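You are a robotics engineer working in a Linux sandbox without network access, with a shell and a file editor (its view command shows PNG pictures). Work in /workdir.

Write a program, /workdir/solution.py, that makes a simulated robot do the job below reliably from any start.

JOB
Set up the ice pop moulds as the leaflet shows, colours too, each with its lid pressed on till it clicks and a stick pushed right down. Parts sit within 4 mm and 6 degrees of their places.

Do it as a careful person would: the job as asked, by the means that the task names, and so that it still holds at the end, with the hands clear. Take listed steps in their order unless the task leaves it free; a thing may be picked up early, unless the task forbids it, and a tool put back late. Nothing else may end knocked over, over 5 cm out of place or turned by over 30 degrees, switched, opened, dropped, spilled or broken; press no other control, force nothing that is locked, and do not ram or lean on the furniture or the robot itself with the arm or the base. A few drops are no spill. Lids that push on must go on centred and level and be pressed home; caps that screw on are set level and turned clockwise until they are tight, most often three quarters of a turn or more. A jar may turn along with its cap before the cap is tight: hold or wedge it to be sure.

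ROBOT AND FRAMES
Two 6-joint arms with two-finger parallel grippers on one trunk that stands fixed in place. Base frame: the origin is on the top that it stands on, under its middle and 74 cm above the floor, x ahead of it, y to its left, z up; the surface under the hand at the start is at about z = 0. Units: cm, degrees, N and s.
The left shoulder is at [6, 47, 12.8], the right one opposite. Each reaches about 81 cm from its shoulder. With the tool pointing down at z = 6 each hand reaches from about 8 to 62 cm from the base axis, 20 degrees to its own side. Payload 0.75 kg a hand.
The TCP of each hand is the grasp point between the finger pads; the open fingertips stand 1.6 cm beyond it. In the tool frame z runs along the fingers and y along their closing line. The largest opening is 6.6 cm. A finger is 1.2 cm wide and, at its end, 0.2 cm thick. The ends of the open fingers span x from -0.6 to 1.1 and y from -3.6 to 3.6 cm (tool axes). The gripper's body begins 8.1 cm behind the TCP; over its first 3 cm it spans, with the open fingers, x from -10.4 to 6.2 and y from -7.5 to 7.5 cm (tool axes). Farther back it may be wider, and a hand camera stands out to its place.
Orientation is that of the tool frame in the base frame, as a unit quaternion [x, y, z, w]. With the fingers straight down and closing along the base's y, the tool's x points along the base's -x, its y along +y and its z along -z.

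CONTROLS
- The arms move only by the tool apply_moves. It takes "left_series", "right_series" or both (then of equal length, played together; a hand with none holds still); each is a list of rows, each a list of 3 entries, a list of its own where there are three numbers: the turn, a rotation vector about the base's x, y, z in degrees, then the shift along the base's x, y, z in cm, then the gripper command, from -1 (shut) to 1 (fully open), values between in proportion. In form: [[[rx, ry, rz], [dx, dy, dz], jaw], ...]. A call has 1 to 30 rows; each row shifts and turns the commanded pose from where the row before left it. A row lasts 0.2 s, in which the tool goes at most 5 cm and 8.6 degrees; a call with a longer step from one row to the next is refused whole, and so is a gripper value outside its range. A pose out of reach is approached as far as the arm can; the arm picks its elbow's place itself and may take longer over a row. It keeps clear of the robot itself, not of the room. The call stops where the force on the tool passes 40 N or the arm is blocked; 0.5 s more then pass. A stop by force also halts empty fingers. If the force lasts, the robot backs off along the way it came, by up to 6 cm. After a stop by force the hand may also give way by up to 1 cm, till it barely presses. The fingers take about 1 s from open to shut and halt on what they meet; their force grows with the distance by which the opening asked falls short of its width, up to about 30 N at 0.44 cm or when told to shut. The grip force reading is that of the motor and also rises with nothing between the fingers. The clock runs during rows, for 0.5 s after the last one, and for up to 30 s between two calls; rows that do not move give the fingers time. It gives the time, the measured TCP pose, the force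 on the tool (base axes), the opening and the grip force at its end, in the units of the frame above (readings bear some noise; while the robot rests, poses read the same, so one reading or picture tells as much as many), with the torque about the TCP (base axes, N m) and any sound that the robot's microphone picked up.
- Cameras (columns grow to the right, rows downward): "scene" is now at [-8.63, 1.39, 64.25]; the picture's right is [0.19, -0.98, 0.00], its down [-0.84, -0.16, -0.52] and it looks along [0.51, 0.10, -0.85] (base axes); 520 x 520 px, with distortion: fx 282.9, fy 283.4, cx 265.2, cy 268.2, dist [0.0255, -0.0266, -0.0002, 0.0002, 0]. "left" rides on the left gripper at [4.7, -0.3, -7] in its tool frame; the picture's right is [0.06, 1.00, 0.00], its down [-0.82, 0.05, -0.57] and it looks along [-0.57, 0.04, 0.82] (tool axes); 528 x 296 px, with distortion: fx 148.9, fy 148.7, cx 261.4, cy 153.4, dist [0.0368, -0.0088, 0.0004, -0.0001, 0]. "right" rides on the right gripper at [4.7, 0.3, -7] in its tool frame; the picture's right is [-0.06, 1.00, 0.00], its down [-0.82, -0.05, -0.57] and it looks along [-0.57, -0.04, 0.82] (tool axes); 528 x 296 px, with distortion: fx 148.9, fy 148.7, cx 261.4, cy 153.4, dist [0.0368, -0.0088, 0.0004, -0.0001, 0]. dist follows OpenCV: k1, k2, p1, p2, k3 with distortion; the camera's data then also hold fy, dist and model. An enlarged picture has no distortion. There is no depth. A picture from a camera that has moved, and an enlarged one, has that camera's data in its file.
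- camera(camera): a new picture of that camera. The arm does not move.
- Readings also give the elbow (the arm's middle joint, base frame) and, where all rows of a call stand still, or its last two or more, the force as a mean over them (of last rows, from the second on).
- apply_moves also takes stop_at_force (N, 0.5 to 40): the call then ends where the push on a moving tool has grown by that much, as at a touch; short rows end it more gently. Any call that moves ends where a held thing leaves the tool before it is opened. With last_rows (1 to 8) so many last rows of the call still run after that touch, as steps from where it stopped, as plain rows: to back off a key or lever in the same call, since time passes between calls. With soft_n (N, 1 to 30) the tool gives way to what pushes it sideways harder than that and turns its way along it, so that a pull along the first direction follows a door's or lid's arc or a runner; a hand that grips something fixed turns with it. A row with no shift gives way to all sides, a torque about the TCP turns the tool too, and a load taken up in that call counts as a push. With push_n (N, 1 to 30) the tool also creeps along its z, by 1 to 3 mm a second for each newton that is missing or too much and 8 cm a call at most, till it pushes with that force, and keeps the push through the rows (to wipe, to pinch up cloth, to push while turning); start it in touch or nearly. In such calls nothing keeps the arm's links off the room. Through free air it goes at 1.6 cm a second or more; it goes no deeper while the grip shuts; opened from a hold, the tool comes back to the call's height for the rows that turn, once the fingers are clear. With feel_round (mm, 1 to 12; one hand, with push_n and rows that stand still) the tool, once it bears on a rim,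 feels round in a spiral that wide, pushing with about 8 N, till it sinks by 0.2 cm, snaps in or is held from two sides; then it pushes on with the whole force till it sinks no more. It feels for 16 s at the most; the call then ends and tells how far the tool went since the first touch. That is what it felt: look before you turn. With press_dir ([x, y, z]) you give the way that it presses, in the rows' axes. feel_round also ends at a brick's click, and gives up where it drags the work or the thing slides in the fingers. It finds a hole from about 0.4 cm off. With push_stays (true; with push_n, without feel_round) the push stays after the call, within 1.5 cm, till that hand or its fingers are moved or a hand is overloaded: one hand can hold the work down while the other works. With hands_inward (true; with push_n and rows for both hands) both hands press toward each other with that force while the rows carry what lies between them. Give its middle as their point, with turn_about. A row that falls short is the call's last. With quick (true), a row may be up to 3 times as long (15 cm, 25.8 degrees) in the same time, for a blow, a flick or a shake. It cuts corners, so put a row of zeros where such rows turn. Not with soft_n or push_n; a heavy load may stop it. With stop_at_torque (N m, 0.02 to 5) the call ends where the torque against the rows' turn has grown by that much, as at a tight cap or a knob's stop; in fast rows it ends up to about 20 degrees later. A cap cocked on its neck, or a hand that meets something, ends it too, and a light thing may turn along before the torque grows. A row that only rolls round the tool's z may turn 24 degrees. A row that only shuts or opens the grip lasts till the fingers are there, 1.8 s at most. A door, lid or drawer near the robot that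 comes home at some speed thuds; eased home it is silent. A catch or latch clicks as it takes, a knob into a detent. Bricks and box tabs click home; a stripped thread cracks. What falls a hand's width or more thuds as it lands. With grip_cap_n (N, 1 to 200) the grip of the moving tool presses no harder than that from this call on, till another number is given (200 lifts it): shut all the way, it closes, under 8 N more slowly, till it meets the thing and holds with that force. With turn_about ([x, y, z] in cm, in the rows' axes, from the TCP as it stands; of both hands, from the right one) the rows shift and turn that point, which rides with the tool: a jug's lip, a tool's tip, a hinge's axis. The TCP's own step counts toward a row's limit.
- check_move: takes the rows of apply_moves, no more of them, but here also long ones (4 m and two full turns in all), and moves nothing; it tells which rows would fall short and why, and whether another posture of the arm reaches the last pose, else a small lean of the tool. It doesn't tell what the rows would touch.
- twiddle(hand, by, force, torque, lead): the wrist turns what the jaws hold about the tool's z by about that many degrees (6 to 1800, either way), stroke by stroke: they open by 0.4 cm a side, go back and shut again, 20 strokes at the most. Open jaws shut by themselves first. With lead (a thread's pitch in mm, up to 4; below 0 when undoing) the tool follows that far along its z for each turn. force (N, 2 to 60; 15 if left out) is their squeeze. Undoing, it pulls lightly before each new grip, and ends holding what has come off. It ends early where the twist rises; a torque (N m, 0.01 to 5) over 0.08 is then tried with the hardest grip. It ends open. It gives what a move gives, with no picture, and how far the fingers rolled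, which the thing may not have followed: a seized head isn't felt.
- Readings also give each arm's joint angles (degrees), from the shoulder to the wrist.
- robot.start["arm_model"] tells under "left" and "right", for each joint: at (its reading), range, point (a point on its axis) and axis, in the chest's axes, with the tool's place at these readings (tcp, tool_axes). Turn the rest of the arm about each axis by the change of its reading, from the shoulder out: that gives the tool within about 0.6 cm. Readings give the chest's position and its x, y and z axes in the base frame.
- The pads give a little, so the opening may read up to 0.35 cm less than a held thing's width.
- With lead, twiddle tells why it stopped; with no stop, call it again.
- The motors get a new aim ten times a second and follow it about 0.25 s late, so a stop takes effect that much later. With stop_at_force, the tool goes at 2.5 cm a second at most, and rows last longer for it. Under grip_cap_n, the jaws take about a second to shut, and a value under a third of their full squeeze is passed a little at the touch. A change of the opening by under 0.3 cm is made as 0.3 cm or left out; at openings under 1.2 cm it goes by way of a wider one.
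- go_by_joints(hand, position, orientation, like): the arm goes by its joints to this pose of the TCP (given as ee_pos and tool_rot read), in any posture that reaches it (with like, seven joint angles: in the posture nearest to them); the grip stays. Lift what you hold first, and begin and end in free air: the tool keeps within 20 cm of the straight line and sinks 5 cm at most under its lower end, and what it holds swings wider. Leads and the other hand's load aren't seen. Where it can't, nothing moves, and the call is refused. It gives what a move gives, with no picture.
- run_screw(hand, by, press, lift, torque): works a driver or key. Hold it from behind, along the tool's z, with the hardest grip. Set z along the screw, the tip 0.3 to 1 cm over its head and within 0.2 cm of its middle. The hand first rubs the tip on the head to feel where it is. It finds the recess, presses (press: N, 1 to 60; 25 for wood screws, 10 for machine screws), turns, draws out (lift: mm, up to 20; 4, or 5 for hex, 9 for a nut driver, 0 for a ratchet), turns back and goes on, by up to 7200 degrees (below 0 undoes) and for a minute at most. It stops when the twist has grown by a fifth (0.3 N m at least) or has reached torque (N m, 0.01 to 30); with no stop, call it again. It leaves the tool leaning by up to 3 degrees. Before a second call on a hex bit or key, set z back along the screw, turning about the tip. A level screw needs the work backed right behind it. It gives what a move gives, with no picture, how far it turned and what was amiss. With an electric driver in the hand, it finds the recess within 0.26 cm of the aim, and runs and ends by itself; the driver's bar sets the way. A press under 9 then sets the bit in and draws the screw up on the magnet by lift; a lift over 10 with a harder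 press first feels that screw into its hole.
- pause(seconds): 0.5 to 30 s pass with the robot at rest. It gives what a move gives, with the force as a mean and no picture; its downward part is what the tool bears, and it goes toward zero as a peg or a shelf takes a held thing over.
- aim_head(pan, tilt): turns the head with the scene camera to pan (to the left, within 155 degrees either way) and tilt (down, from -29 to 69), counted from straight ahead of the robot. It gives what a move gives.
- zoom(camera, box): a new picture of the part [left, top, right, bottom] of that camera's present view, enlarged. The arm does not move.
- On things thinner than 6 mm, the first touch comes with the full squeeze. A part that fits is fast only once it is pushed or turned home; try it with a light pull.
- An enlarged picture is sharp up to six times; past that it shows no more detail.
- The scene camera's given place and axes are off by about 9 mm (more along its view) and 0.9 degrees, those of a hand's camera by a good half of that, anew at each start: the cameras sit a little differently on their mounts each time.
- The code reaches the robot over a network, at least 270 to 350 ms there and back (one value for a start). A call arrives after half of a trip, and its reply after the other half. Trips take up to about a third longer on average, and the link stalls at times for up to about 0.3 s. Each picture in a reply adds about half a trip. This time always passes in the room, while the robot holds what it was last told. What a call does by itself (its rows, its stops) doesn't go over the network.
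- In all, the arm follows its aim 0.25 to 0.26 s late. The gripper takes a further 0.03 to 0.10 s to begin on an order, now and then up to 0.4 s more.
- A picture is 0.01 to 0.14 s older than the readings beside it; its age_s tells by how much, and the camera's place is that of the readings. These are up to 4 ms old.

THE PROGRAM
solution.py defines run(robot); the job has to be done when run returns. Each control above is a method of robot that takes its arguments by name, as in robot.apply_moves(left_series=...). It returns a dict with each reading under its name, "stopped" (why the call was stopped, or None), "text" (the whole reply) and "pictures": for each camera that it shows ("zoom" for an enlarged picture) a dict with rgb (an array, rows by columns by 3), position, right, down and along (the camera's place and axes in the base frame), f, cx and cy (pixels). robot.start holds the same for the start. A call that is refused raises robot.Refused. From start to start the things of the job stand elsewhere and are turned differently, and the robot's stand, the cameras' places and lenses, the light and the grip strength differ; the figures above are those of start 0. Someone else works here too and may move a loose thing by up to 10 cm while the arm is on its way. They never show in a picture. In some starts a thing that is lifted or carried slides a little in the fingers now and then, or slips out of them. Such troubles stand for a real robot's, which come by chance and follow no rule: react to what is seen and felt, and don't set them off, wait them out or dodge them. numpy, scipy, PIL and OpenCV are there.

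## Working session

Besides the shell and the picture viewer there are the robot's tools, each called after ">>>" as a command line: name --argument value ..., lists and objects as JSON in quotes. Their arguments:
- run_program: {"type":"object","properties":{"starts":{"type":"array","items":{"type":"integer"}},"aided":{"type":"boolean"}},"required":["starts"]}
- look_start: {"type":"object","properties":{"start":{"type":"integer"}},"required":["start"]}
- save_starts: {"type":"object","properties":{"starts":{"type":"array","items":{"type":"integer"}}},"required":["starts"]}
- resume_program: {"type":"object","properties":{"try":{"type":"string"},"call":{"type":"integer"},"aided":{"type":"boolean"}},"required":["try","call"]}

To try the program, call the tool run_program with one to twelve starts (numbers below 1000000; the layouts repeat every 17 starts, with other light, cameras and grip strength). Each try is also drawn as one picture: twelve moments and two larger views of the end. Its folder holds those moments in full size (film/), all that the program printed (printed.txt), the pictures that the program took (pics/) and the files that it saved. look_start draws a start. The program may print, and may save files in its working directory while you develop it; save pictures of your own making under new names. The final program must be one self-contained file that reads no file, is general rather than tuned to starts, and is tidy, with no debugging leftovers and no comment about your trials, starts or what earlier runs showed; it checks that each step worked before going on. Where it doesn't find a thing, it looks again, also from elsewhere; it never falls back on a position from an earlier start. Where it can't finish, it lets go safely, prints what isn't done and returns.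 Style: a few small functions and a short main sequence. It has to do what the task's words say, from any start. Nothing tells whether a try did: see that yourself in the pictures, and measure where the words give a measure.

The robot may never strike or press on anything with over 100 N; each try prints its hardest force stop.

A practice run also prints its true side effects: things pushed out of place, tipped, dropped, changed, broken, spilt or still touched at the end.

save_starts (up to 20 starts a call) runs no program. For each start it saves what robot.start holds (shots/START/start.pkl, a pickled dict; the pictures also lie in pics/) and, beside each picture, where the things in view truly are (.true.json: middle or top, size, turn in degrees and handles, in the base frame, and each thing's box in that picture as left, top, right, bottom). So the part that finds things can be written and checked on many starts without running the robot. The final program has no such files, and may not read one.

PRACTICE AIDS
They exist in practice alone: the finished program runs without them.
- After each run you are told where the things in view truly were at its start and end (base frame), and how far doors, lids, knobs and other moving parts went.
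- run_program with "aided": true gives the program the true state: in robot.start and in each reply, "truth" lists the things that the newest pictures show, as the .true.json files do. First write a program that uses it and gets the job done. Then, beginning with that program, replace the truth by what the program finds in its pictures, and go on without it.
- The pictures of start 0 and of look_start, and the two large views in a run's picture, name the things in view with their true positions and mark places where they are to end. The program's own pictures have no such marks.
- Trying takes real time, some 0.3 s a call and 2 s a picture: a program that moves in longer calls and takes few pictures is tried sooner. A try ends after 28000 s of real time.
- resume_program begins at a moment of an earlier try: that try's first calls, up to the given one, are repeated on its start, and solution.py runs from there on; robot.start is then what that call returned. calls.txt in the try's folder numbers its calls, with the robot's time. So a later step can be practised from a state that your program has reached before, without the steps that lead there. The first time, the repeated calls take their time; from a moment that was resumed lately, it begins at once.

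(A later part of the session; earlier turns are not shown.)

```bash
cd /workdir; cat src/a_geom.py src/b_shapes.py src/c_vision.py
```

```text
"""Sets up the ice pop moulds: holder on the stand, moulds as the leaflet shows, lids, sticks.

Lengths are in cm and angles in degrees.  Poses are 4x4 matrices in the table's frame.
Things are found by fitting the outlines of their shapes to the pictures.
"""
import collections
import contextlib
import copy
import functools
import itertools

import cv2
import numpy as np
from numpy.linalg import inv, norm
from scipy.ndimage import gaussian_filter1d
from scipy.optimize import least_squares
from scipy.spatial.transform import Rotation

cv2.setNumThreads(1)


# ---------------------------------------------------------------- geometry

def pose(rotation=np.eye(3), position=(0, 0, 0)):
    T = np.eye(4)
    T[:3, :3], T[:3, 3] = rotation, position
    return T


def shift(x=0, y=0, z=0):
    return pose(position=(x, y, z))


def turn(axis, angle):
    i, j = {"x": (1, 2), "y": (2, 0), "z": (0, 1)}[axis]
    T = np.eye(4)
    T[i, i] = T[j, j] = np.cos(np.radians(angle))
    T[j, i] = np.sin(np.radians(angle))
    T[i, j] = -T[j, i]
    return T


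def twist(x):
    """The pose of a shift x[:3] and a rotation vector x[3:]."""
    return pose(Rotation.from_rotvec(x[3:], degrees=True).as_matrix(), x[:3])


def untwist(T):
    return np.r_[T[:3, 3], Rotation.from_matrix(T[:3, :3]).as_rotvec(degrees=True)]


def gap(A, B):
    """Distance and angle between two poses."""
    x = untwist(inv(A) @ B)
    return norm(x[:3]), norm(x[3:])


def put(T, points):
    return np.asarray(points, float) @ T[:3, :3].T + T[:3, 3]


def unit(v):
    return v / np.maximum(norm(v, axis=-1, keepdims=True), 1e-9)


def ramp(x, zero, one):
    return np.clip((x - zero) / (one - zero), 0, 1)


def heading(T):
    return np.degrees(np.arctan2(T[1, 0], T[0, 0]))


def upright(T, z=0):
    return shift(T[0, 3], T[1, 3], z) @ turn("z", heading(T))


# ---------------------------------------------------------------- shapes

def ring(length, width, radius, z, centre=(0, 0)):
    """The corners of a level rectangle with rounded corners."""
    steps = np.linspace(0, 90, 4) if radius else np.zeros(1)
    t = np.radians(np.add.outer([0, 90, 180, 270], steps).ravel())
    sx, sy = np.repeat([[1, -1, -1, 1], [1, 1, -1, -1]], len(steps), axis=1)
    return np.c_[centre[0] + sx * (length / 2 - radius) + radius * np.cos(t),
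                 centre[1] + sy * (width / 2 - radius) + radius * np.sin(t), np.full(len(t), z)]


def prism(length, width, radius, low, high, centre=(0, 0)):
    return np.array([ring(length, width, radius, z, centre) for z in (low, high)])


def edges_of(solid):
    """The lower, upper and side edges of a solid, each as start, end and the normals of its faces."""
    low, high = solid
    up = np.tile(unit(np.cross(low[1] - low[0], low[2] - low[1])), (len(low), 1))
    side = unit(np.cross(np.roll(low, -1, 0) - low, high - low))
    return [np.stack([low, np.roll(low, -1, 0), side, -up], 1),
            np.stack([high, np.roll(high, -1, 0), side, up], 1),
            np.stack([low, high, side, np.roll(side, 1, 0)], 1)]


class Shape:
    """Convex solids with the origin under their middle, x along their length and z up."""

    def __init__(self, solids, edges=None, frame=np.eye(4)):
        self.frame, self.boxes = frame, np.array([[s.min((0, 1)), s.max((0, 1))] for s in solids])
        self.solids = [put(frame, s.reshape(-1, 3)) for s in solids]
        self.edges = np.concatenate(edges or [e for s in solids for e in edges_of(put(frame, s))])
        self.corners = np.concatenate(self.solids)
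        self.middle = (self.corners.min(0) + self.corners.max(0)) / 2
        self.radius = norm(self.corners - self.middle, axis=1).max()


def holder_shape():
    plate = prism(24, 13, 0, 0, 0.4)
    holes = [prism(4.54, 2.64, 0.3, 0, 0.4, c) for c in SLOTS] + [prism(0.82, 0.82, 0.27, 0, 0.4, c) for c in POSTS]
    rims = [edges_of(h)[1] * np.array([1, 1, -1, 1])[:, None] for h in holes]
    return Shape([plate, prism(5.6, 0.8, 0, 0.4, 2.4)], [edges_of(plate)[1]] + rims)


def stand_shape():
    plate = prism(24, 13, 0, 0, 0.42)
    posts = [prism(1.2, 1.2, 0.59, 0.42, SHOULDER, c) for c in POSTS]
    pins = [prism(0.6, 0.6, 0.29, SHOULDER, 6.1, c) for c in POSTS]
    return Shape([plate] + posts + pins, [edges_of(plate)[1]] + [edges_of(p)[2] for p in posts])


def lid_shape(detailed):
    flange, boss = prism(4.86, 2.98, 0.67, PLUG, PLUG + 0.18), prism(1.95, 1.2, 0.15, PLUG + 0.18, 2.1)
    return Shape([flange, boss, prism(3.6, 1.77, 0.2, 0, PLUG)], None if detailed else edges_of(flange))


def fingers_shape():
    finger = np.array([ring(1.59, 0.8, 0, 0, (0.135, 3.7)), ring(1.2, 0.2, 0, TIP, (0, 3.4))])
    pair = [finger, (finger * [1, -1, 1])[:, ::-1]]
    return Shape(pair, [e for s in pair for e in edges_of(s)[1:]])


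def stick_solid(low, x=0):
    t = np.radians(np.linspace(0, 90, 4))
    end = np.c_[0.15 + 0.35 * np.cos(t), STICK - 0.35 + 0.35 * np.sin(t)]
    foot = [[-0.5, low], [0.5, low]] if low else np.r_[end * [-1, -1], end[::-1] * [1, -1]] + [0, STICK]
    face = np.r_[end, end[::-1] * [-1, 1], foot]
    return np.array([np.c_[face[:, 0] + x, np.full(len(face), y), face[:, 1]] for y in (0.1, -0.1)])


def row_shape(places):
    return Shape([stick_solid(RACK_DEPTH, x) + [0, 0, RACK_FLOOR] for x in places])


SLOTS = [(x, y) for y in (3.4, -3.4) for x in (-6.8, 0, 6.8)]
POSTS = [(x, y) for y in (5, -5) for x in (-10.6, 10.6)]
RACK_SLOTS = [3.4 * (i - 2.5) for i in range(6)]
FLOOR, SHOULDER, MOULD, STICK, PLUG, RACK_FLOOR, RACK_DEPTH, TIP = 0.8, 5.0, 7.2, 11.4, 0.7, 0.6, 2.4, 1.6
CUP = np.array([ring(4.04, 2.13, 0.6, 0.3), ring(4.5, 2.6, 0.58, MOULD)])
SHEET = turn("x", 60) @ shift(y=15)
SHAPES = {
    "stand": stand_shape(),
    "holder": holder_shape(),
    "mould": Shape([CUP]),
    "covered": Shape([CUP], edges_of(CUP)[:1]),
    "lid": lid_shape(False),
    "fallen lid": lid_shape(True),
    "stick": Shape([stick_solid(0)]),
    "row": row_shape(RACK_SLOTS),
    "rack": Shape([prism(21, 5, 0, 0, 3)]),
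    "leaflet": Shape([prism(42, 30, 0, -0.05, 0.05)], frame=SHEET),
    "fingers": fingers_shape(),
    "pole": Shape([prism(4.5, 4.5, 0, 0, 70), prism(9, 9, 0, -1, 3)], frame=turn("y", -10)),
    "foot": Shape([prism(19, 19, 0, 0, 2.5), prism(13, 13, 0, 0, 15)]),
}


class Part:
    """seat is where it has been seen to sit; a part astray may lie anyhow, or stick in something by its depth."""

    def __init__(self, kind, colour, T, shape=None, depth=0):
        self.kind, self.colour, self.T, self.shape = kind, colour, T, shape or SHAPES[kind]
        self.seat, self.astray, self.depth, self.view = None, False, depth, None

    def at(self, T):
        moved = copy.copy(self)
        moved.T = T
        return moved

    @property
    def middle(self):
        return put(self.T, self.shape.middle)

    @property
    def stands(self):
        return self.T[2, 2] > 0.7

    def __str__(self):
        return f"{self.colour} {self.kind}"


def corners(*parts, margin=0):
    points = np.concatenate([put(p.T, p.shape.corners) for p in parts])
    return np.r_[points - margin, points + margin]


# ---------------------------------------------------------------- pictures

HUES = {"blue": (215, 16, 32, 0.25, 0.5), "pink": (341, 12, 26, 0.3, 0.5), "green": (110, 28, 55, 0.25, 0.5),
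        "yellow": (46, 9, 18, 0.6, 0.78), "wood": (38, 6, 14, 0.2, 0.32), "brown": (22, 12, 18, 0.25, 0.35)}
COLOURS, BACKDROPS = ("pink", "green", "yellow"), ("brown", "blue", "white", "black")
OPPONENTS = np.float32([[0.33, 2, 0.8], [0.33, -2, 0.8], [0.33, 0, -1.6]])  # brightness, red - green, yellow - blue


def likeness(rgb, colour):
    """How well each pixel has the colour, from 0 to 1."""
    h, s, v = cv2.split(cv2.cvtColor(rgb / 255, cv2.COLOR_RGB2HSV))
    if colour in ("white", "steel"):
        return ramp(s, 0.38, 0.22) * ramp(v, 0.14, 0.26)
    if colour == "black":
        return ramp(v, 0.3, 0.17) * ramp(s * v, 0.09, 0.05)
    hue, near, far, pale, full = HUES[colour]
    if colour == "wood":
        h = h + 3 * ramp(v, 0.55, 0.75)
    match = ramp(abs((h - hue + 180) % 360 - 180), far, near) * ramp(s, pale, full) * ramp(v, 0.04, 0.12)
    return match * ramp(s, 0.85, 0.72) if colour == "wood" else match


def white_balance(picture):
    """The gains that give the table top its usual tint and brightness."""
    view = View(picture, np.ones(3, np.float32))
    u = view.pixels(np.mgrid[8:56, -40:41, 0:1].reshape(3, -1).T)
    column, row = u[view.shows(u)].astype(int).T
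    samples = view.rgb[row, column][None]
    samples = samples[likeness(samples, "brown") > 0.5]
    usual = np.float32([120, 82, 58])
    return usual / np.median(samples, axis=0) if len(samples) > 100 else np.ones(3, np.float32)


class View:
    """A picture with its lens and the pose T of its camera."""

    def __init__(self, picture, gains, camera=None):
        self.rgb, self.camera = picture["rgb"] * gains, camera
        self.size = np.array(self.rgb.shape[1::-1])
        self.focal = np.array([picture["f"], picture.get("fy", picture["f"])])
        self.centre = np.array([picture["cx"], picture["cy"]])
        self.dist = picture.get("dist", np.zeros(5))
        u, _, v = np.linalg.svd(np.array([picture["right"], picture["down"], picture["along"]]).T)
        self.T = self.read = pose(u @ v, picture["position"])

    def pixels(self, points):
        Q = put(inv(self.T), points)
        x = Q[..., :2] / np.maximum(Q[..., 2:], 0.1)
        r2 = np.minimum((x * x).sum(-1, keepdims=True), 5)
        k1, k2, p1, p2 = self.dist[:4]
        x = x * (1 + k1 * r2 + k2 * r2 * r2 + 2 * (x @ [p2, p1])[..., None]) + r2 * [p2, p1]
        return x * self.focal + self.centre

    def rays(self, pixels):
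        x = (np.asarray(pixels) - self.centre) / self.focal
        r2 = (x * x).sum(-1, keepdims=True)
        return unit(np.concatenate([x, 1 + self.dist[0] * r2 + self.dist[1] * r2 * r2], -1) @ self.T[:3, :3].T)

    def ground(self, pixel, z):
        """The point at height z that the pixel shows."""
        ray = self.rays(pixel)
        return self.T[:3, 3] + ray * (z - self.T[2, 3]) / min(ray[2], -0.02)

    def shows(self, pixels, border=4):
        return (pixels > border).all(-1) & (pixels < self.size - 1 - border).all(-1)

    def paint(self, part, image, value, scale=1, origin=0):
        for solid in part.shape.solids:
            points = ((self.pixels(put(part.T, solid)) + 0.5) * scale - 0.5 - origin) * 16
            cv2.fillConvexPoly(image, cv2.convexHull(np.clip(points, -1e5, 1e5).astype(np.int32)), value, shift=4)
        return image


def hidden(eye, points, others, margin=0.1):
    """Which points lie behind or in one of the other parts."""
    blocked = np.zeros(len(points), bool)
    for other in others:
        back = inv(other.T @ other.shape.frame)
        start, rays = put(back, eye), put(back, points) - put(back, eye)
        t = (other.shape.boxes + [[-margin], [margin]] - start)[:, :, None] / (rays + 1e-9)
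        enter, leave = t.min(1).max(-1), t.max(1).min(-1)
        blocked |= ((enter < leave) & (leave > 0) & (enter < 1 - 4.5 * max(margin, 0) / norm(rays, axis=1))).any(0)
    return blocked


def outline(view, part, others=(), count=320):
    """Visible points of the part's silhouette, with their pixels and outward directions in the picture."""
    A, B = put(part.T, part.shape.edges[:, 0]), put(part.T, part.shape.edges[:, 1])
    N1, N2 = part.shape.edges[:, 2] @ part.T[:3, :3].T, part.shape.edges[:, 3] @ part.T[:3, :3].T
    eye, along = view.T[:3, 3], view.T[:3, 2]
    keep = (((eye - A) * N1).sum(1) * ((eye - A) * N2).sum(1) < 0) & (np.maximum(A @ along, B @ along) > eye @ along + 1)
    A, B, N = A[keep], B[keep], (N1 + N2)[keep]
    lengths = np.minimum(norm(view.pixels(A) - view.pixels(B), axis=1), 800)
    ends = np.cumsum(lengths)
    t = np.arange(1, lengths.sum(), 2.5)
    i = np.searchsorted(ends, t)
    P = B[i] + (A[i] - B[i]) * ((ends[i] - t) / lengths[i])[:, None]
    keep = np.flatnonzero(view.shows(view.pixels(P)) & ((P - eye) @ along > 1))
    keep = keep[::len(keep) // count + 1]
    keep = keep[~hidden(eye, P[keep], [o for o in others if o is not part])]
    if part.shape is SHAPES["fallen lid"]:
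        keep = keep[~hidden(eye, P[keep], [part], -0.06)]
    P, run, N = P[keep], unit(B - A)[i[keep]], N[i[keep]]
    out = unit(np.cross(P - eye, run))
    out *= np.sign((out * N).sum(1))[:, None]
    u = view.pixels(P)
    d = unit(view.pixels(P + 0.01 * run) - u)[:, ::-1] * [1, -1]
    return P, u, d * np.sign((d * (view.pixels(P + 0.01 * out) - u)).sum(1))[:, None]


def find_edges(view, u, d, colour, reach):
    """The offsets along d of the likeliest edges, their weights, and where the robot is not in the way."""
    t = np.arange(-reach - 4, reach + 5)
    line, across = u[:, None] + d[:, None] * t[:, None], d[:, None, ::-1] * [1, -1]
    profile = sum(cv2.remap(view.rgb, (line + k * across).astype(np.float32), None, cv2.INTER_LINEAR,
                            borderMode=cv2.BORDER_REPLICATE) for k in (-2, -1, 0, 1, 2)) / 5
    like, dark = likeness(profile, colour), likeness(profile, "black") * (colour != "black") > 0.6
    if colour in COLOURS:  # the moulds are glossy and take on the tints of what is round them
        like = np.maximum(like, 0.8 * (1 - np.maximum.reduce([likeness(profile, c) for c in BACKDROPS])))
    inside = np.maximum(like[:, 1:-7], (like[:, :-8] + like[:, 2:-6]) / 2)
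    contrast = inside - (like[:, 6:-2] + like[:, 7:-1] + like[:, 8:]) / 3
    slope = norm(gaussian_filter1d(profile @ OPPONENTS, 0.9, axis=1, order=1), axis=2)
    before, peak, after = slope[:, 3:-5], slope[:, 4:-4], slope[:, 5:-3]
    sharpness = peak / (gaussian_filter1d(profile.mean(2), 2, axis=1)[:, 4:-4] + 25)
    weight = ramp(sharpness, 0.015, 0.05) * (0.5 + 0.5 * ramp(contrast, 0, 0.6))
    weight *= (peak >= before) * (peak > after) * ~(dark[:, 8:] & (contrast < 0.3))
    offset = t[4:-4] + np.clip((after - before) / (2 * (2 * peak - before - after) + 1e-6), -0.5, 0.5)
    best = np.argsort(-weight * (1 + sharpness), axis=1)[:, :5]
    free = ~(dark[:, reach] | dark[:, reach + 8])
    return np.take_along_axis(offset, best, 1), np.take_along_axis(weight, best, 1), free


def edge_data(views, parts, others, frame, reach):
    """The edges near all outline points, and how these points move in the pictures with the frame."""
    data = [(np.zeros((0, 6)), np.zeros((0, 5)), np.zeros((0, 5)), np.zeros(0, bool))]
    for view, part in itertools.product(views, parts):
        P, u, d = outline(view, part, others + parts)
        if len(P):
            axes = frame[:3, :3].T[:, None]
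            steps = np.r_[axes + 0 * P, np.radians(np.cross(axes, P - frame[:3, 3]))]
            J = ((view.pixels(P + 1e-3 * steps) - u) * d).sum(-1).T * 1e3
            data.append((J, *find_edges(view, u, d, part.colour, reach)))
    return [np.concatenate(column) for column in zip(*data)]


Fit = collections.namedtuple("Fit", "motion share count visible spread")


def fit(views, parts, pivot, sigma, reaches, others=()):
    """The motion of the parts, about the pivot and of about the size sigma, that lays their outlines on the pictures;
    the share and the number of the visible outline points that then lie on an edge; the motion's covariance."""
    x, sigma, others = np.zeros(6), np.array(sigma) + 1e-6, [o for o in others if o not in parts]
    starts = np.r_[np.zeros((1, 6)), np.random.default_rng(0).normal(size=(23, 6)) * sigma]
    for reach in reaches:
        frame = pivot @ twist(x)
        J, offsets, weights, free = edge_data(views, [p.at(frame @ inv(pivot) @ p.T) for p in parts], others, frame, reach)
        steps = starts * min(1, 0.4 * reach / max(np.sqrt(((starts @ J.T) ** 2).sum() / (24 * len(J) + 1)), 1))
        for scale in np.geomspace(0.3 * reach + 0.5, 0.02 * reach + 0.9, 7):
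            pull = weights ** 2 * np.exp(-0.5 * ((offsets - (steps @ J.T)[..., None]) / scale) ** 2)
            pull /= (pull.sum(-1, keepdims=True) + 0.1) * (2 + 0.2 * reach) ** 2
            H = (J.T * pull.sum(-1)[:, None]) @ J + np.diag(sigma ** -2)
            steps = np.linalg.solve(H, ((pull * offsets).sum(-1) @ J - x / sigma ** 2)[..., None])[..., 0]
        support = (weights * np.exp(-0.5 * ((offsets - (steps @ J.T)[..., None]) / (1.5 * scale)) ** 4)).max(-1, initial=0)
        best = np.argmax(support.sum(1) - 0.004 * len(J) * (((x + steps) / sigma) ** 2).sum(1))
        x, support = untwist(twist(x) @ twist(steps[best])), support[best]
    visible = (free | (support > 0.3)).sum()
    return Fit(pivot @ twist(x) @ inv(pivot), support.sum() / max(visible, 1), support.sum(), visible, inv(H[best]))


def track(views, parts, sigma, others=(), pivot=None, least=0.55):
    """Moves the parts, which may be off by about sigma, to where the pictures show them; tells whether they do."""
    pivot = parts[0].T if pivot is None else pivot
    reaches = [int(r * min(views[0].focal[0], 700) / 300 + 2) for r in (20, 12, 6, 2)]
    best, rng = Fit(np.eye(4), 0, 0, 0, None), np.random.default_rng(0)
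    for spread in [0] + [1.5] * 4 + [2.5] * 6:
        nudge = pivot @ twist(rng.normal(size=6) * sigma * spread) @ inv(pivot)
        moved = [p.at(nudge @ p.T) for p in parts]
        found = fit(views, moved, nudge @ pivot, sigma, reaches, [o for o in others if o not in parts])
        if found.count >= max(20, 1.1 * best.count) and found.share > best.share + 0.1:
            best = found._replace(motion=found.motion @ nudge)
        if best.share > 0.7:
            break
    for part in parts if best.share >= least else ():
        part.T = best.motion @ part.T
    return best.share >= least


def explained(view, parts, colour):
    """Where known parts may give the picture that colour; the seated ones can have others lying on them."""
    mask = np.zeros(view.rgb.shape[:2], np.uint8)
    for part in sorted(parts, key=lambda p: (p.kind != "stand", not p.seat, corners(p)[:, 2].max())):
        view.paint(part, mask, int(part.colour == colour or not (part.seat or part.kind == "rack")))
    return mask


def scan(view, guesses, radius, known):
    """Slides each guess's silhouette over the picture; gives its best score, and the pixel of its middle there."""
    kind, colour = guesses[0].kind, guesses[0].colour
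    outer = 2 * guesses[0].shape.radius * view.focal[0] / norm(guesses[0].middle - view.T[:3, 3])
    scale = min(1, {"row": 200, "stick": 110}.get(kind, 55) / outer)
    like, behind = likeness(view.rgb, colour), likeness(view.rgb, "black")
    for part in known:
        view.paint(part, behind, 1)
    gain = np.where(explained(view, known, colour), np.float32(-0.3), 2 * like - 1 + 0.6 * (1 - like) * behind)
    pad, r = 400, int(radius * scale) + 1
    gain = np.pad(cv2.resize(gain, None, fx=scale, fy=scale, interpolation=cv2.INTER_AREA), pad, constant_values=-0.3)
    scores, pixels = np.full(len(guesses), -1e6), view.pixels([part.middle for part in guesses])
    for i, part in enumerate(guesses):
        u = view.pixels(put(part.T, part.shape.corners)) * scale
        low, high = np.floor(u.min(0)).astype(int) - 3, np.ceil(u.max(0)).astype(int) + 3
        if min(low) - r >= -pad and (high + r + pad <= gain.shape[::-1]).all():
            mask = view.paint(part, np.zeros((high - low)[::-1], np.float32), 1, scale, low)
            mask -= 0.4 * (cv2.dilate(mask, np.ones((5, 5))) - mask)
            window = gain[pad + low[1] - r:pad + high[1] + r, pad + low[0] - r:pad + high[0] + r]
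            _, scores[i], _, where = cv2.minMaxLoc(cv2.matchTemplate(window, mask, cv2.TM_CCORR))
            pixels[i] += (np.array(where) - r) / scale
    return scores, pixels


def blobs(mask, least):
    """The middles and extents of the mask's patches, the largest first."""
    _, _, stats, middles = cv2.connectedComponentsWithStats(mask.astype(np.uint8))
    order = 1 + np.argsort(-stats[1:, 4])
    return [(middles[i], stats[i, :4]) for i in order if stats[i, 4] >= least]
```

```bash
cd /workdir; cat src/d_cell.py src/e_arm.py src/f_travel.py
```

```text
# ---------------------------------------------------------------- the table and what is on it

STOCK = [("holder", "blue", 1), ("leaflet", "white", 1), ("stand", "steel", 1), *[("mould", c, 2) for c in COLOURS],
         ("row", "wood", 1), ("stick", "wood", 6), ("lid", "white", 6)]
FLAT = [1, 1, 0.05, 0, 0, 6]


class Cell:
    """The robot's link, its latest readings, and the parts that are known."""

    def __init__(self, robot):
        self.robot, self.readings, self.parts, self.heard = robot, robot.start, [], ""
        self.gains = {name: white_balance(p) for name, p in robot.start["pictures"].items()}
        self.scene_error, self.overview, self.tried = np.eye(4), None, []
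        self.arms = [Arm(self, "left"), Arm(self, "right")]
        self.fixtures = [Part("pole", "black", np.eye(4))]
        self.fixtures += [Part("foot", "black", shift(*arm.shoulder[:2])) for arm in self.arms]

    def all(self, kind, placed=None):
        return [p for p in self.parts if p.kind == kind and placed in (None, bool(p.seat))]

    def count(self, kind, colour):
        return sum(p.colour == colour for p in self.all(kind))

    def one(self, kind):
        if not self.all(kind):
            raise Trouble(f"the {kind} is not to be seen")
        return self.all(kind)[0]

    def assembly(self):
        return [p for p in self.parts if p.seat or p.kind == "stand"]

    def add(self, part, seat=None):
        self.forget(part)
        self.parts.append(part)
        part.seat = seat
        if seat and part.kind == "lid":
            seat.support.shape = SHAPES["covered"]

    def forget(self, part):
        self.parts = [p for p in self.parts if p is not part]

    def picture(self, camera):
        return View(self.robot.camera(camera=camera)["pictures"][camera], self.gains[camera], camera)

    def scene(self):
        self.overview = self.picture("scene")
        self.overview.T = self.overview.T @ self.scene_error
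        return self.overview

    def zoom(self, whole, points, margin=6):
        """An enlarged picture of the points, from where the whole one was taken."""
        u = whole.pixels(points)
        low, high = np.maximum(u.min(0) - margin, 0), np.minimum(u.max(0) + margin, whole.size)
        half = whole.size / 2 * np.clip(((high - low) / whole.size).max(), 1 / 6, 1)
        middle = np.clip((low + high) / 2, half, whole.size - half)
        reply = self.robot.zoom(camera=whole.camera, box=[int(v) for v in np.r_[middle - half, middle + half]])
        view = View(reply["pictures"]["zoom"], self.gains[whole.camera], whole.camera)
        view.T = whole.T
        return view


def centred(part, middle):
    return part.at(shift(*middle - part.middle) @ part.T)


def resting(kind, colour, middle):
    """A part that stands on the table with its middle at the point, turned in all ways."""
    angles = range(-150, -29, 6) if kind == "leaflet" else range(0, 180, 15 if kind in ("mould", "lid") else 6)
    return [centred(Part(kind, colour, turn("z", angle)), middle) for angle in angles]


def match(view, guesses, radius, sigma, others):
    """The guess that, shifted by up to the radius in pixels, fits the picture best; None if none fits."""
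    best, most = None, 30
    scores, pixels = scan(view, guesses, radius, others)
    for i in np.argsort(-scores)[:3 + len(guesses) // 10]:
        guess = centred(guesses[i], view.ground(pixels[i], guesses[i].middle[2]))
        reaches = (14, 9, 9) if guess.kind == "row" else (14, 9, 5, 3, 3)
        found = fit([view], [guess], shift(*guess.T[:3, 3]), sigma, reaches, others)
        if found.share > 0.55 and found.count * found.share > most:
            best, most = guess.at(found.motion @ guess.T), found.count * found.share
            best.view = view
    return best


def identify(cell, whole, kind, colour, pixel, size, sigma=FLAT):
    """The part, standing on the table, that a patch of its colour in the whole picture shows; or None."""
    guesses = resting(kind, colour, whole.ground(pixel, SHAPES[kind].middle[2]))
    view = cell.zoom(whole, corners(*guesses))
    return match(view, guesses, 0.4 * size * view.focal[0] / whole.focal[0], sigma, cell.parts)


def patches(cell, whole, kind, colour, mask):
    """The patches of the mask that no known part explains and that may show one of that kind, the likeliest first."""
    mask = mask & (1 - cv2.dilate(explained(whole, cell.parts, colour), np.ones((5, 5))))
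    mask = cv2.morphologyEx(mask, cv2.MORPH_OPEN, np.ones((2, 2) if kind == "stick" else (3, 3)))
    ranked = []
    for pixel, extent in blobs(mask, 14):
        point = whole.ground(pixel, min(SHAPES[kind].middle[2], 8))
        size = max(extent[2:]) * norm(point - whole.T[:3, 3]) / whole.focal[0] / (1.7 * SHAPES[kind].radius)
        if -12 < point[0] < 90 and abs(point[1]) < 80 and norm(point[:2]) > 6 and 0.3 < size < 2.6:
            ranked.append((abs(np.log(size)), pixel, extent))
    return [item[1:] for item in sorted(ranked, key=lambda item: item[0])]


def search(cell, whole, kind, colour, number, recognise):
    """Looks for parts of a kind among the patches of their colour, till there are enough."""
    mask = (likeness(cv2.GaussianBlur(whole.rgb, (3, 3), 0.6), colour) > 0.5).astype(np.uint8)
    if kind in ("row", "leaflet"):
        mask = cv2.morphologyEx(mask, cv2.MORPH_CLOSE, np.ones((13, 13) if kind == "row" else (5, 5)))
    if kind == "lid":
        mask &= whole.rgb.min(2) > 95
    for _ in range(number - cell.count(kind, colour) + 4):
        found = patches(cell, whole, kind, colour, mask)
        if not found or cell.count(kind, colour) >= number:
            return
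        pixel, (left, top, width, height) = found[0]
        part = recognise(cell, whole, kind, colour, pixel, max(width, height))
        if part:
            cell.parts.append(part)
        else:
            mask[top:top + height, left:left + width] = 0


def missing(cell):
    stock = [entry for entry in STOCK if entry[0] != ("row" if cell.all("rack") else "stick")]
    return [(kind, colour, number) for kind, colour, number in stock if cell.count(kind, colour) < number]


def still_there(cell, part):
    """Whether the scene camera shows the part where it is thought to be, as far as it can see that place."""
    view = cell.zoom(cell.overview, corners(part, margin=1.5))
    found = fit([view], [part], part.T, [0.4, 0.4, 0.1, 1, 1, 3], (14, 9, 5, 4), cell.parts)
    print("   still there", part, round(found.share, 2), found.visible)
    return found.share > 0.45 or found.visible < 30


def follow_group(cell, mark, group, swing):
    """Moves parts that belong together to where the scene camera shows their mark, if that has been moved."""
    view = cell.zoom(cell.overview, corners(mark, margin=8))
    guesses = [mark.at(mark.T @ turn("z", angle)) for angle in range(-swing, swing + 1, 6)]
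    radius = 11 * view.focal[0] / norm(mark.middle - view.T[:3, 3])
    found = match(view, guesses, radius, FLAT, [p for p in cell.parts if p not in group])
    print("   group", mark, found and untwist(inv(mark.T) @ found.T))
    if found and norm(corners(found) - corners(mark), axis=1).max() > 0.7:
        motion = upright(found.T @ inv(mark.T))
        for part in group:
            part.T = motion @ part.T


def racked(cell):
    """The sticks that stand in the rack."""
    return [p for p in cell.all("stick", False) if not p.astray]


def unpack_row(cell):
    """Replaces the row, once it is found, by the rack and the single sticks."""
    for row in cell.all("row"):
        cell.parts.remove(row)
        cell.parts += [Part("rack", "brown", row.T)]
        cell.parts += [Part("stick", "wood", row.T @ shift(x, 0, RACK_FLOOR)) for x in RACK_SLOTS]


def level(cell, whole):
    """Corrects the height and tilt of the scene camera so that the parts that it shows stand on the table."""
    parts = [p for p in cell.parts if p.kind in ("holder", "stand", "mould", "lid")]
    fits = [fit([p.view], [p], p.T, [4, 4, 4, 4, 4, 6], (7, 4, 3, 3), cell.parts) for p in parts]
    seen = [(f.motion @ p.T, inv(np.linalg.cholesky(f.spread[2:5, 2:5]))) for p, f in zip(parts, fits)]

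    def corrected(x):
        return whole.T @ inv(cell.scene_error) @ twist(x) @ inv(whole.T)

    def misfits(x):
        M = corrected(x)
        return np.concatenate([x / 0.7] + [3 * weight @ untwist(inv(upright(M @ T)) @ M @ T)[2:5] for T, weight in seen])

    x = least_squares(misfits, np.zeros(6), loss="soft_l1").x
    pixels = [whole.pixels(p.middle) for p in cell.parts]
    whole.T, cell.scene_error = corrected(x) @ whole.T, twist(x)
    for part, pixel in zip(cell.parts, pixels):
        part.T, part.view.T = upright(part.T), whole.T
        part.T[:3, 3] += whole.ground(pixel, part.middle[2]) - part.middle
        reaches = (9, 9) if part.kind == "row" else (9, 5, 3)
        part.T = upright(fit([part.view], [part], part.T, FLAT, reaches, cell.parts).motion @ part.T)


def survey(cell):
    """Finds the parts in the picture of the scene camera."""
    whole = cell.scene()
    for sigma in ([1, 1, 1.2, 0.7, 0.7, 6], FLAT):
        for entry in missing(cell):
            search(cell, whole, *entry, functools.partial(identify, sigma=sigma))
        level(cell, whole)
    unpack_row(cell)


# ---------------------------------------------------------------- the arms

UPPER, BEND, FORE, HAND = 30.594, 11.31, 30.0, 19.97
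LIMITS = np.array([[-172, -100, 5, -172, 12, -172], [172, 68, 145, 172, 124, 172]])
FRICTION = np.array([0.22, 0.38, 0.25, 0.06, 0.06, 0.18])
ERRORS = np.array([2, 0.7, 0.7, 4, 4, 4] + [0.7] * 3 + [0.35] * 3 + [1.2, 1.2, 0.3, 0.15, 0.15, 1])
PARKED = np.array([160, -25, 110, 0, 95, 60])


class Trouble(Exception):
    """A step did not work."""


def sag(q):
    """How far the aim has to lie off the joint angles to bear the arm's weight."""
    upper, fore = np.sin(np.radians([q[1] + BEND, q[1] + q[2]]))
    return np.array([0, -1.1 * (upper + 0.6 * fore), -0.35 * fore, 0, 0, 0])


def between(a, b, step):
    return list(np.linspace(a, b, int(abs(b - a).max() / step) + 2)[1:])


class Arm:
    """Joint angles q are meant as read; errors holds what the joints, the camera and the foot are off by."""

    def __init__(self, cell, name):
        self.cell, self.name, self.side = cell, name, 1 if name == "right" else -1
        self.shoulder = np.add(cell.readings["arm_model"][name]["point"][1], cell.readings["chest position"])
        self.lens = View(cell.readings["pictures"][name], 1, name)
        self.mount = inv(self.read()) @ self.lens.T
        self.errors, self.play, self.opening = np.zeros(18), np.zeros(6), 6.6
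        self.aim = self.q + sag(self.q)
        self.fingers, self.seen_from = np.eye(4), self.q
        self.held = self.grasp = self.grip = None

    def reading(self, name):
        return np.array(self.cell.readings[f"{self.name}_{name}"])

    def read(self):
        return pose(Rotation.from_quat(self.reading("tool_rot")).as_matrix(), self.reading("ee_pos"))

    @property
    def q(self):
        return self.angles(self.read())

    @property
    def parked(self):
        return abs(self.q - PARKED).max() < 6

    def links(self, q):
        """The frames of the shoulder, elbow, wrist and tool of a faultless arm."""
        shoulder = shift(*self.shoulder) @ turn("z", self.side * q[0]) @ turn("y", q[1] + BEND)
        elbow = shoulder @ shift(z=UPPER) @ turn("y", q[2] - BEND)
        wrist = elbow @ shift(z=FORE) @ turn("z", self.side * q[3]) @ turn("y", q[4])
        return shoulder, elbow, wrist, wrist @ shift(z=HAND) @ turn("z", self.side * q[5])

    def angles(self, T):
        """The inverse of links; a pose beyond reach is drawn in toward the shoulder."""
        x, y, z = T[:3, 3] - HAND * T[:3, 2] - self.shoulder
        out = min(np.hypot(x, y), np.sqrt(max((UPPER + FORE - 0.01) ** 2 - z * z, 0)))
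        d2, waist = out * out + z * z, np.degrees(np.arctan2(y, x))
        elbow = np.arccos(np.clip((d2 - UPPER ** 2 - FORE ** 2) / (2 * UPPER * FORE), -1, 1))
        upper = np.arctan2(out, z) - np.arctan2(FORE * np.sin(elbow), UPPER + FORE * np.cos(elbow))
        upper, elbow = np.degrees([upper, elbow])
        M = inv(turn("z", waist) @ turn("y", upper + elbow)) @ T
        roll, pitch, spin = np.degrees([np.arctan2(M[1, 2], M[0, 2]), np.arccos(np.clip(M[2, 2], -1, 1)),
                                        np.arctan2(M[2, 1], -M[2, 0])])
        return np.array([self.side * waist, upper - BEND, elbow + BEND, self.side * roll, pitch, self.side * spin])

    def tool(self, q=None):
        """Where the fingers truly are."""
        return twist(self.errors[12:]) @ self.links((self.q if q is None else q) + self.errors[:6])[3] @ self.fingers

    def eye(self, q=None):
        return self.tool(q) @ inv(self.fingers) @ self.mount @ twist(self.errors[6:12])

    def solve(self, T):
        return self.angles(inv(twist(self.errors[12:])) @ T @ inv(self.fingers)) - self.errors[:6]

    def reaches(self, T):
        q = self.solve(T)
        return q[2] > BEND + 14 and (q > LIMITS[0]).all() and (q < LIMITS[1]).all()

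    def rows(self, path):
        """Rows for a path of joint angles, each joint's aim leading by its friction."""
        rows, last = [], self.aim - sag(self.aim) - self.play
        for q in path:
            self.play = np.clip(self.play + 10 * (q - last), -FRICTION, FRICTION)
            A, B = self.links(self.aim)[3], self.links(q + sag(q) + self.play)[3]
            spin, step = untwist(B @ inv(A))[3:], B[:3, 3] - A[:3, 3]
            n = int(max(norm(spin) / 8, norm(step) / 4.5)) + 1
            rows += [[list(spin / n), list(step / n), self.opening / 3.3 - 1]] * n
            last, self.aim = q, q + sag(q) + self.play
        return rows

    def play_rows(self, rows, **options):
        """Plays the rows; tells why the arm stopped, if it did."""
        for i in range(0, len(rows), 30):
            reply = self.cell.robot.apply_moves(**{self.name + "_series": rows[i:i + 30]}, **options)
            self.cell.readings = reply
            self.cell.heard += reply.get("heard") or ""
            if reply["stopped"]:
                break
        self.aim = self.q + sag(self.q) + self.play
        if self.held:
            self.held.T = self.tool() @ self.grip
            if not self.grips(self.grasp.width) or "left the tool" in (reply["stopped"] or ""):
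                self.cell.forget(self.held)
                lost, self.held = self.held, None
                raise Trouble(f"the {lost} has slipped out of the fingers")
        return reply["stopped"]

    def follow(self, path):
        stopped = self.play_rows(self.rows(path))
        if stopped:
            raise Trouble(f"the {self.name} arm was stopped: {stopped}")

    def feel(self, T, force, step):
        """Goes straight to T; tells whether nothing was in the way."""
        return not self.play_rows(self.rows(self.line(T, step)), stop_at_force=force)

    def press(self, force, rows=6):
        self.play_rows([self.still()] * rows, push_n=force, press_dir=[0, 0, -1])

    def feel_round(self, force, width):
        self.play_rows([self.still()] * 3, push_n=force, press_dir=[0, 0, -1], feel_round=width)

    def ease(self):
        """Takes back a push."""
        self.press(1, 9)

    def move(self, goal):
        self.follow(self.line(goal, 0.7))
        self.settle(goal, 0.7)

    def rise(self, height):
        self.move(shift(z=height) @ self.tool())

    def take(self, part, grasp, pose_in_tool):
        """Notes how the part lies in the fingers, which centre and square it."""
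        slack = untwist(pose_in_tool @ grasp.T) * [1, 0, 1, 0, 1, 0]
        self.held, self.grasp, self.grip = part, grasp, twist(slack) @ inv(grasp.T)

    def still(self):
        return [[0, 0, 0], [0, 0, 0], self.opening / 3.3 - 1]

    def line(self, T, step=1.0):
        """The joint angles along the straight way to T."""
        start = self.tool()
        x = untwist(inv(start) @ T)
        n = int(max(norm(x[:3]), norm(x[3:]) / 4) / step) + 1
        return [self.solve(start @ twist(x * (i + 1) / n)) for i in range(n)]

    def settle(self, T, within=0.07):
        """Makes up for what the soft joints fall short of T by."""
        for _ in range(3):
            distance, angle = gap(self.tool(), T)
            if distance < within and angle < 6 * within:
                break
            self.follow(self.line(T))

    def jaws(self, opening, **options):
        self.opening = min(opening, 6.6)
        self.play_rows([self.still()] * 3, **options)
        return self.reading("grip_width")

    def grips(self, width):
        """Whether there is something of that width between the shut fingers."""
        return max(width - 0.4, 0.04) < self.reading("grip_width") < width + 0.2

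    @property
    def other(self):
        return next(arm for arm in self.cell.arms if arm is not self)

    def look(self, points=None):
        """A picture from the hand, enlarged to the points if there are any."""
        self.lens.T = self.eye()
        view = self.cell.picture(self.name) if points is None else self.cell.zoom(self.lens, points)
        self.seen_from = self.angles(view.read @ inv(self.mount))
        view.T = self.eye(self.seen_from)
        return view


# ---------------------------------------------------------------- room to move

def balls(arm, q, opening):
    """Centres and radii of balls that fill the hand and the forearm; the fingers come first."""
    y = opening / 2
    rods = [[(0.45 * i, j * (y + 0.25), 1.35, 0.25), (1.2 * i, j * (y + 1.9), -6, 1.9)] for i in (-1, 1) for j in (-1, 1)]
    rods += [[(0, -5.2, -10, 2.9), (0, 5.2, -10, 2.9)], [(0, 0, -11, 3), (-7.3, 0, -11, 3.7)],
             [(2, 0, -9.5, 1.5), (*arm.mount[:3, 3] + [0.3, 0, -0.4], 1.7)], [(0, 0, -12, 3.2), (0, 0, -HAND, 4.5)]]
    _, elbow, wrist, tool = arm.links(q + arm.errors[:6])
    rods.append([(0, 0, -HAND, 5), (*put(inv(tool), elbow[:3, 3]), 4)])
    spheres = np.concatenate([np.linspace(*rod, 7) for rod in rods])
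    return put(arm.tool(q), spheres[:, :3]), spheres[:, 3]


def distances(points, obstacles, table=True):
    """How far each point is from the nearest obstacle or the table."""
    nearest = points[:, 2] if table else np.inf
    for part in obstacles:
        local, boxes = put(inv(part.T @ part.shape.frame), points), part.shape.boxes[:, :, None]
        beyond = np.maximum(boxes[:, 0] - local, local - boxes[:, 1])
        nearest = np.minimum(nearest, (norm(np.maximum(beyond, 0), axis=2) + np.minimum(beyond.max(2), 0)).min(0))
    return nearest


def apart(first, second):
    """The least room between two sets of balls."""
    return (norm(first[0][:, None] - second[0], axis=2) - first[1][:, None] - second[1]).min()


def clearance(cell, arm, path, ignore=(), opening=None, finger_bonus=0.0):
    """The least room round the arm at each posture of the path."""
    centres, radii = zip(*[balls(arm, q, opening or arm.opening) for q in path])
    obstacles = [p for p in cell.parts + cell.fixtures if p not in ignore and p is not arm.held]
    room = distances(np.concatenate(centres), obstacles).reshape(len(path), -1) - radii
    room[:, :28] += finger_bonus
    return room.min(1)


def load_clearance(cell, arm, path):
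    """The least room round the held part along the path."""
    if not arm.held:
        return np.full(len(path), np.inf)
    low, high = arm.held.shape.corners.min(0), arm.held.shape.corners.max(0)
    grid = np.stack(np.meshgrid(*[np.linspace(a, b, int((b - a) / 3) + 2) for a, b in zip(low, high)]), -1)
    points = np.concatenate([put(arm.tool(q) @ arm.grip, grid.reshape(-1, 3)) for q in path])
    obstacles = [p for p in cell.parts + cell.fixtures if p is not arm.held]
    return distances(points, obstacles).reshape(len(path), -1).min(1)


def raised(arm, q, height, out):
    """The posture in which the hand and its load are over the height, and no farther out than given."""
    T = arm.tool(q)
    low = min(T[2, 3] - 2, put(T @ arm.grip, arm.held.shape.corners)[:, 2].min() if arm.held else np.inf)
    radial = (T[:3, 3] - arm.shoulder)[:2]
    inward = -unit(radial) * max(norm(radial) - out, 0)
    return np.clip(arm.solve(shift(*inward, max(height - low, 0)) @ T), *LIMITS)


def leeway(cell, arm, path):
    """By how much the arm and its load keep clearer of everything than is asked along the path, and the least room."""
    room = np.minimum(clearance(cell, arm, path), load_clearance(cell, arm, path))
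    if not arm.other.parked:
        other = balls(arm.other, arm.other.q, arm.other.reading("grip_width"))
        room = np.minimum(room, [apart(balls(arm, q, arm.opening), other) for q in path])
    places = np.array([arm.tool(q)[:3, 3] for q in path])
    asked = np.minimum(*[room[end] - 0.2 + 0.3 * norm(places - places[end], axis=1) for end in (0, -1)])
    return (room - np.minimum(asked, 3)).min(), room.min()


def travel(cell, arm, goal):
    """Takes the arm to the joint angles by the lowest and shortest clear way; the other arm is parked if it is idle."""
    if goal is not PARKED and not arm.other.held:
        park(cell, arm.other)
    start, options = arm.q, []
    for height, out in itertools.product((0, 11, 16, 22, 30), (90, 44, 32)):
        stops = [start, raised(arm, start, height, 90), raised(arm, start, height, out),
                 raised(arm, goal, height, out), raised(arm, goal, height, 90), goal]
        path = [q for a, b in zip(stops, stops[1:]) if abs(a - b).max() > 0.01 for q in between(a, b, 3)] or [goal]
        options.append((*leeway(cell, arm, path), path))
        if options[-1][0] >= 0:
            break
    _, least, path = max(options, key=lambda option: option[0])
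    if least < -0.3:
        raise Trouble("no clear way for the arm")
    arm.follow(path[:-1][::2] + [goal])


def park(cell, arm):
    if not arm.parked:
        travel(cell, arm, PARKED)


def pointing(position, yaw, lean=0):
    """A tool pose: fingers down, leaning toward the yaw, with the camera on the near and lower side."""
    return shift(*position) @ turn("z", yaw) @ turn("y", 180 - lean)


# ---------------------------------------------------------------- first look and calibration

def clear_view(cell):
    """Swings both arms out of the picture, drawn in and high over what is not known yet."""
    for arm in cell.arms:
        folded = np.r_[arm.q[0], PARKED[1:]]
        arm.follow(between(arm.q, folded, 5) + between(folded, PARKED, 6))


def locate_eye(cell, arm, view, spread):
    """The hand camera's pose and its weight, from the parts that it sees; None where they do not fit."""
    marks = [p for p in cell.parts if p.kind in ("holder", "mould", "lid")]
    guesses = np.random.default_rng(0).normal(size=(25 if spread else 4, 6)) * [0, 0, 0, 4, 4, 3] * (spread or 0.5)
    expected = view.T
    for guess in [np.zeros(6), *guesses]:
        view.T = expected @ twist(guess)
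        found = fit([view], marks, view.T, [1.5, 1.5, 1.5, 4, 4, 4], (20, 12, 7, 4, 3), cell.parts)
        if found.share > 0.7 and found.count > 120:
            view.T = inv(found.motion) @ view.T
            return view.T, inv(np.linalg.cholesky(found.spread + np.diag([0.05] * 3 + [0.1] * 3) ** 2))


def calibrate(cell, arm):
    """Finds the arm's errors by looking at the parts from several postures."""
    sightings, views = [], []

    def misfits(errors):
        arm.errors = errors
        return np.concatenate([errors / ERRORS] + [weight @ untwist(inv(T) @ arm.eye(q)) for q, T, weight in sightings])

    for out, waist, yaw, lean in [(40, 55, 0, 0), (40, 55, 60, 0), (44, 50, 0, 30), (44, 50, -55, 20), (40, 45, -70, -15),
                                  (28, 35, 0, -15), (28, 50, 70, 15), (34, 65, 20, 25), (44, 65, -30, 0)]:
        place = put(shift(*arm.shoulder[:2]) @ turn("z", arm.side * waist), [out, 0, 19])
        goal = arm.solve(pointing(place, arm.side * (waist + yaw), lean))
        if clearance(cell, arm, [goal]).min() < 4:
            continue
        travel(cell, arm, goal)
        views.append(arm.look())
        seen = locate_eye(cell, arm, views[-1], not sightings)
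        if seen:
            sightings.append((arm.seen_from, *seen))
            arm.errors = least_squares(misfits, arm.errors, loss="soft_l1").x
    print(arm.name, len(sightings), arm.errors, misfits(arm.errors)[18:].std())
    if len(sightings) < 5:
        raise Trouble(f"the {arm.name} hand's camera does not make out the parts")
    view, fingers = views[0], Part("fingers", "black", arm.tool())
    view.T, view.rgb = arm.eye(), 0.6 * np.median([v.rgb for v in views], axis=0)
    track([view], [fingers], [0.3, 0.3, 0.3, 0.2, 0.2, 0.2])
    arm.fingers = shift(*put(inv(arm.tool()), fingers.T[:3, 3]))
    print("   fingers", arm.fingers[:3, 3])
```

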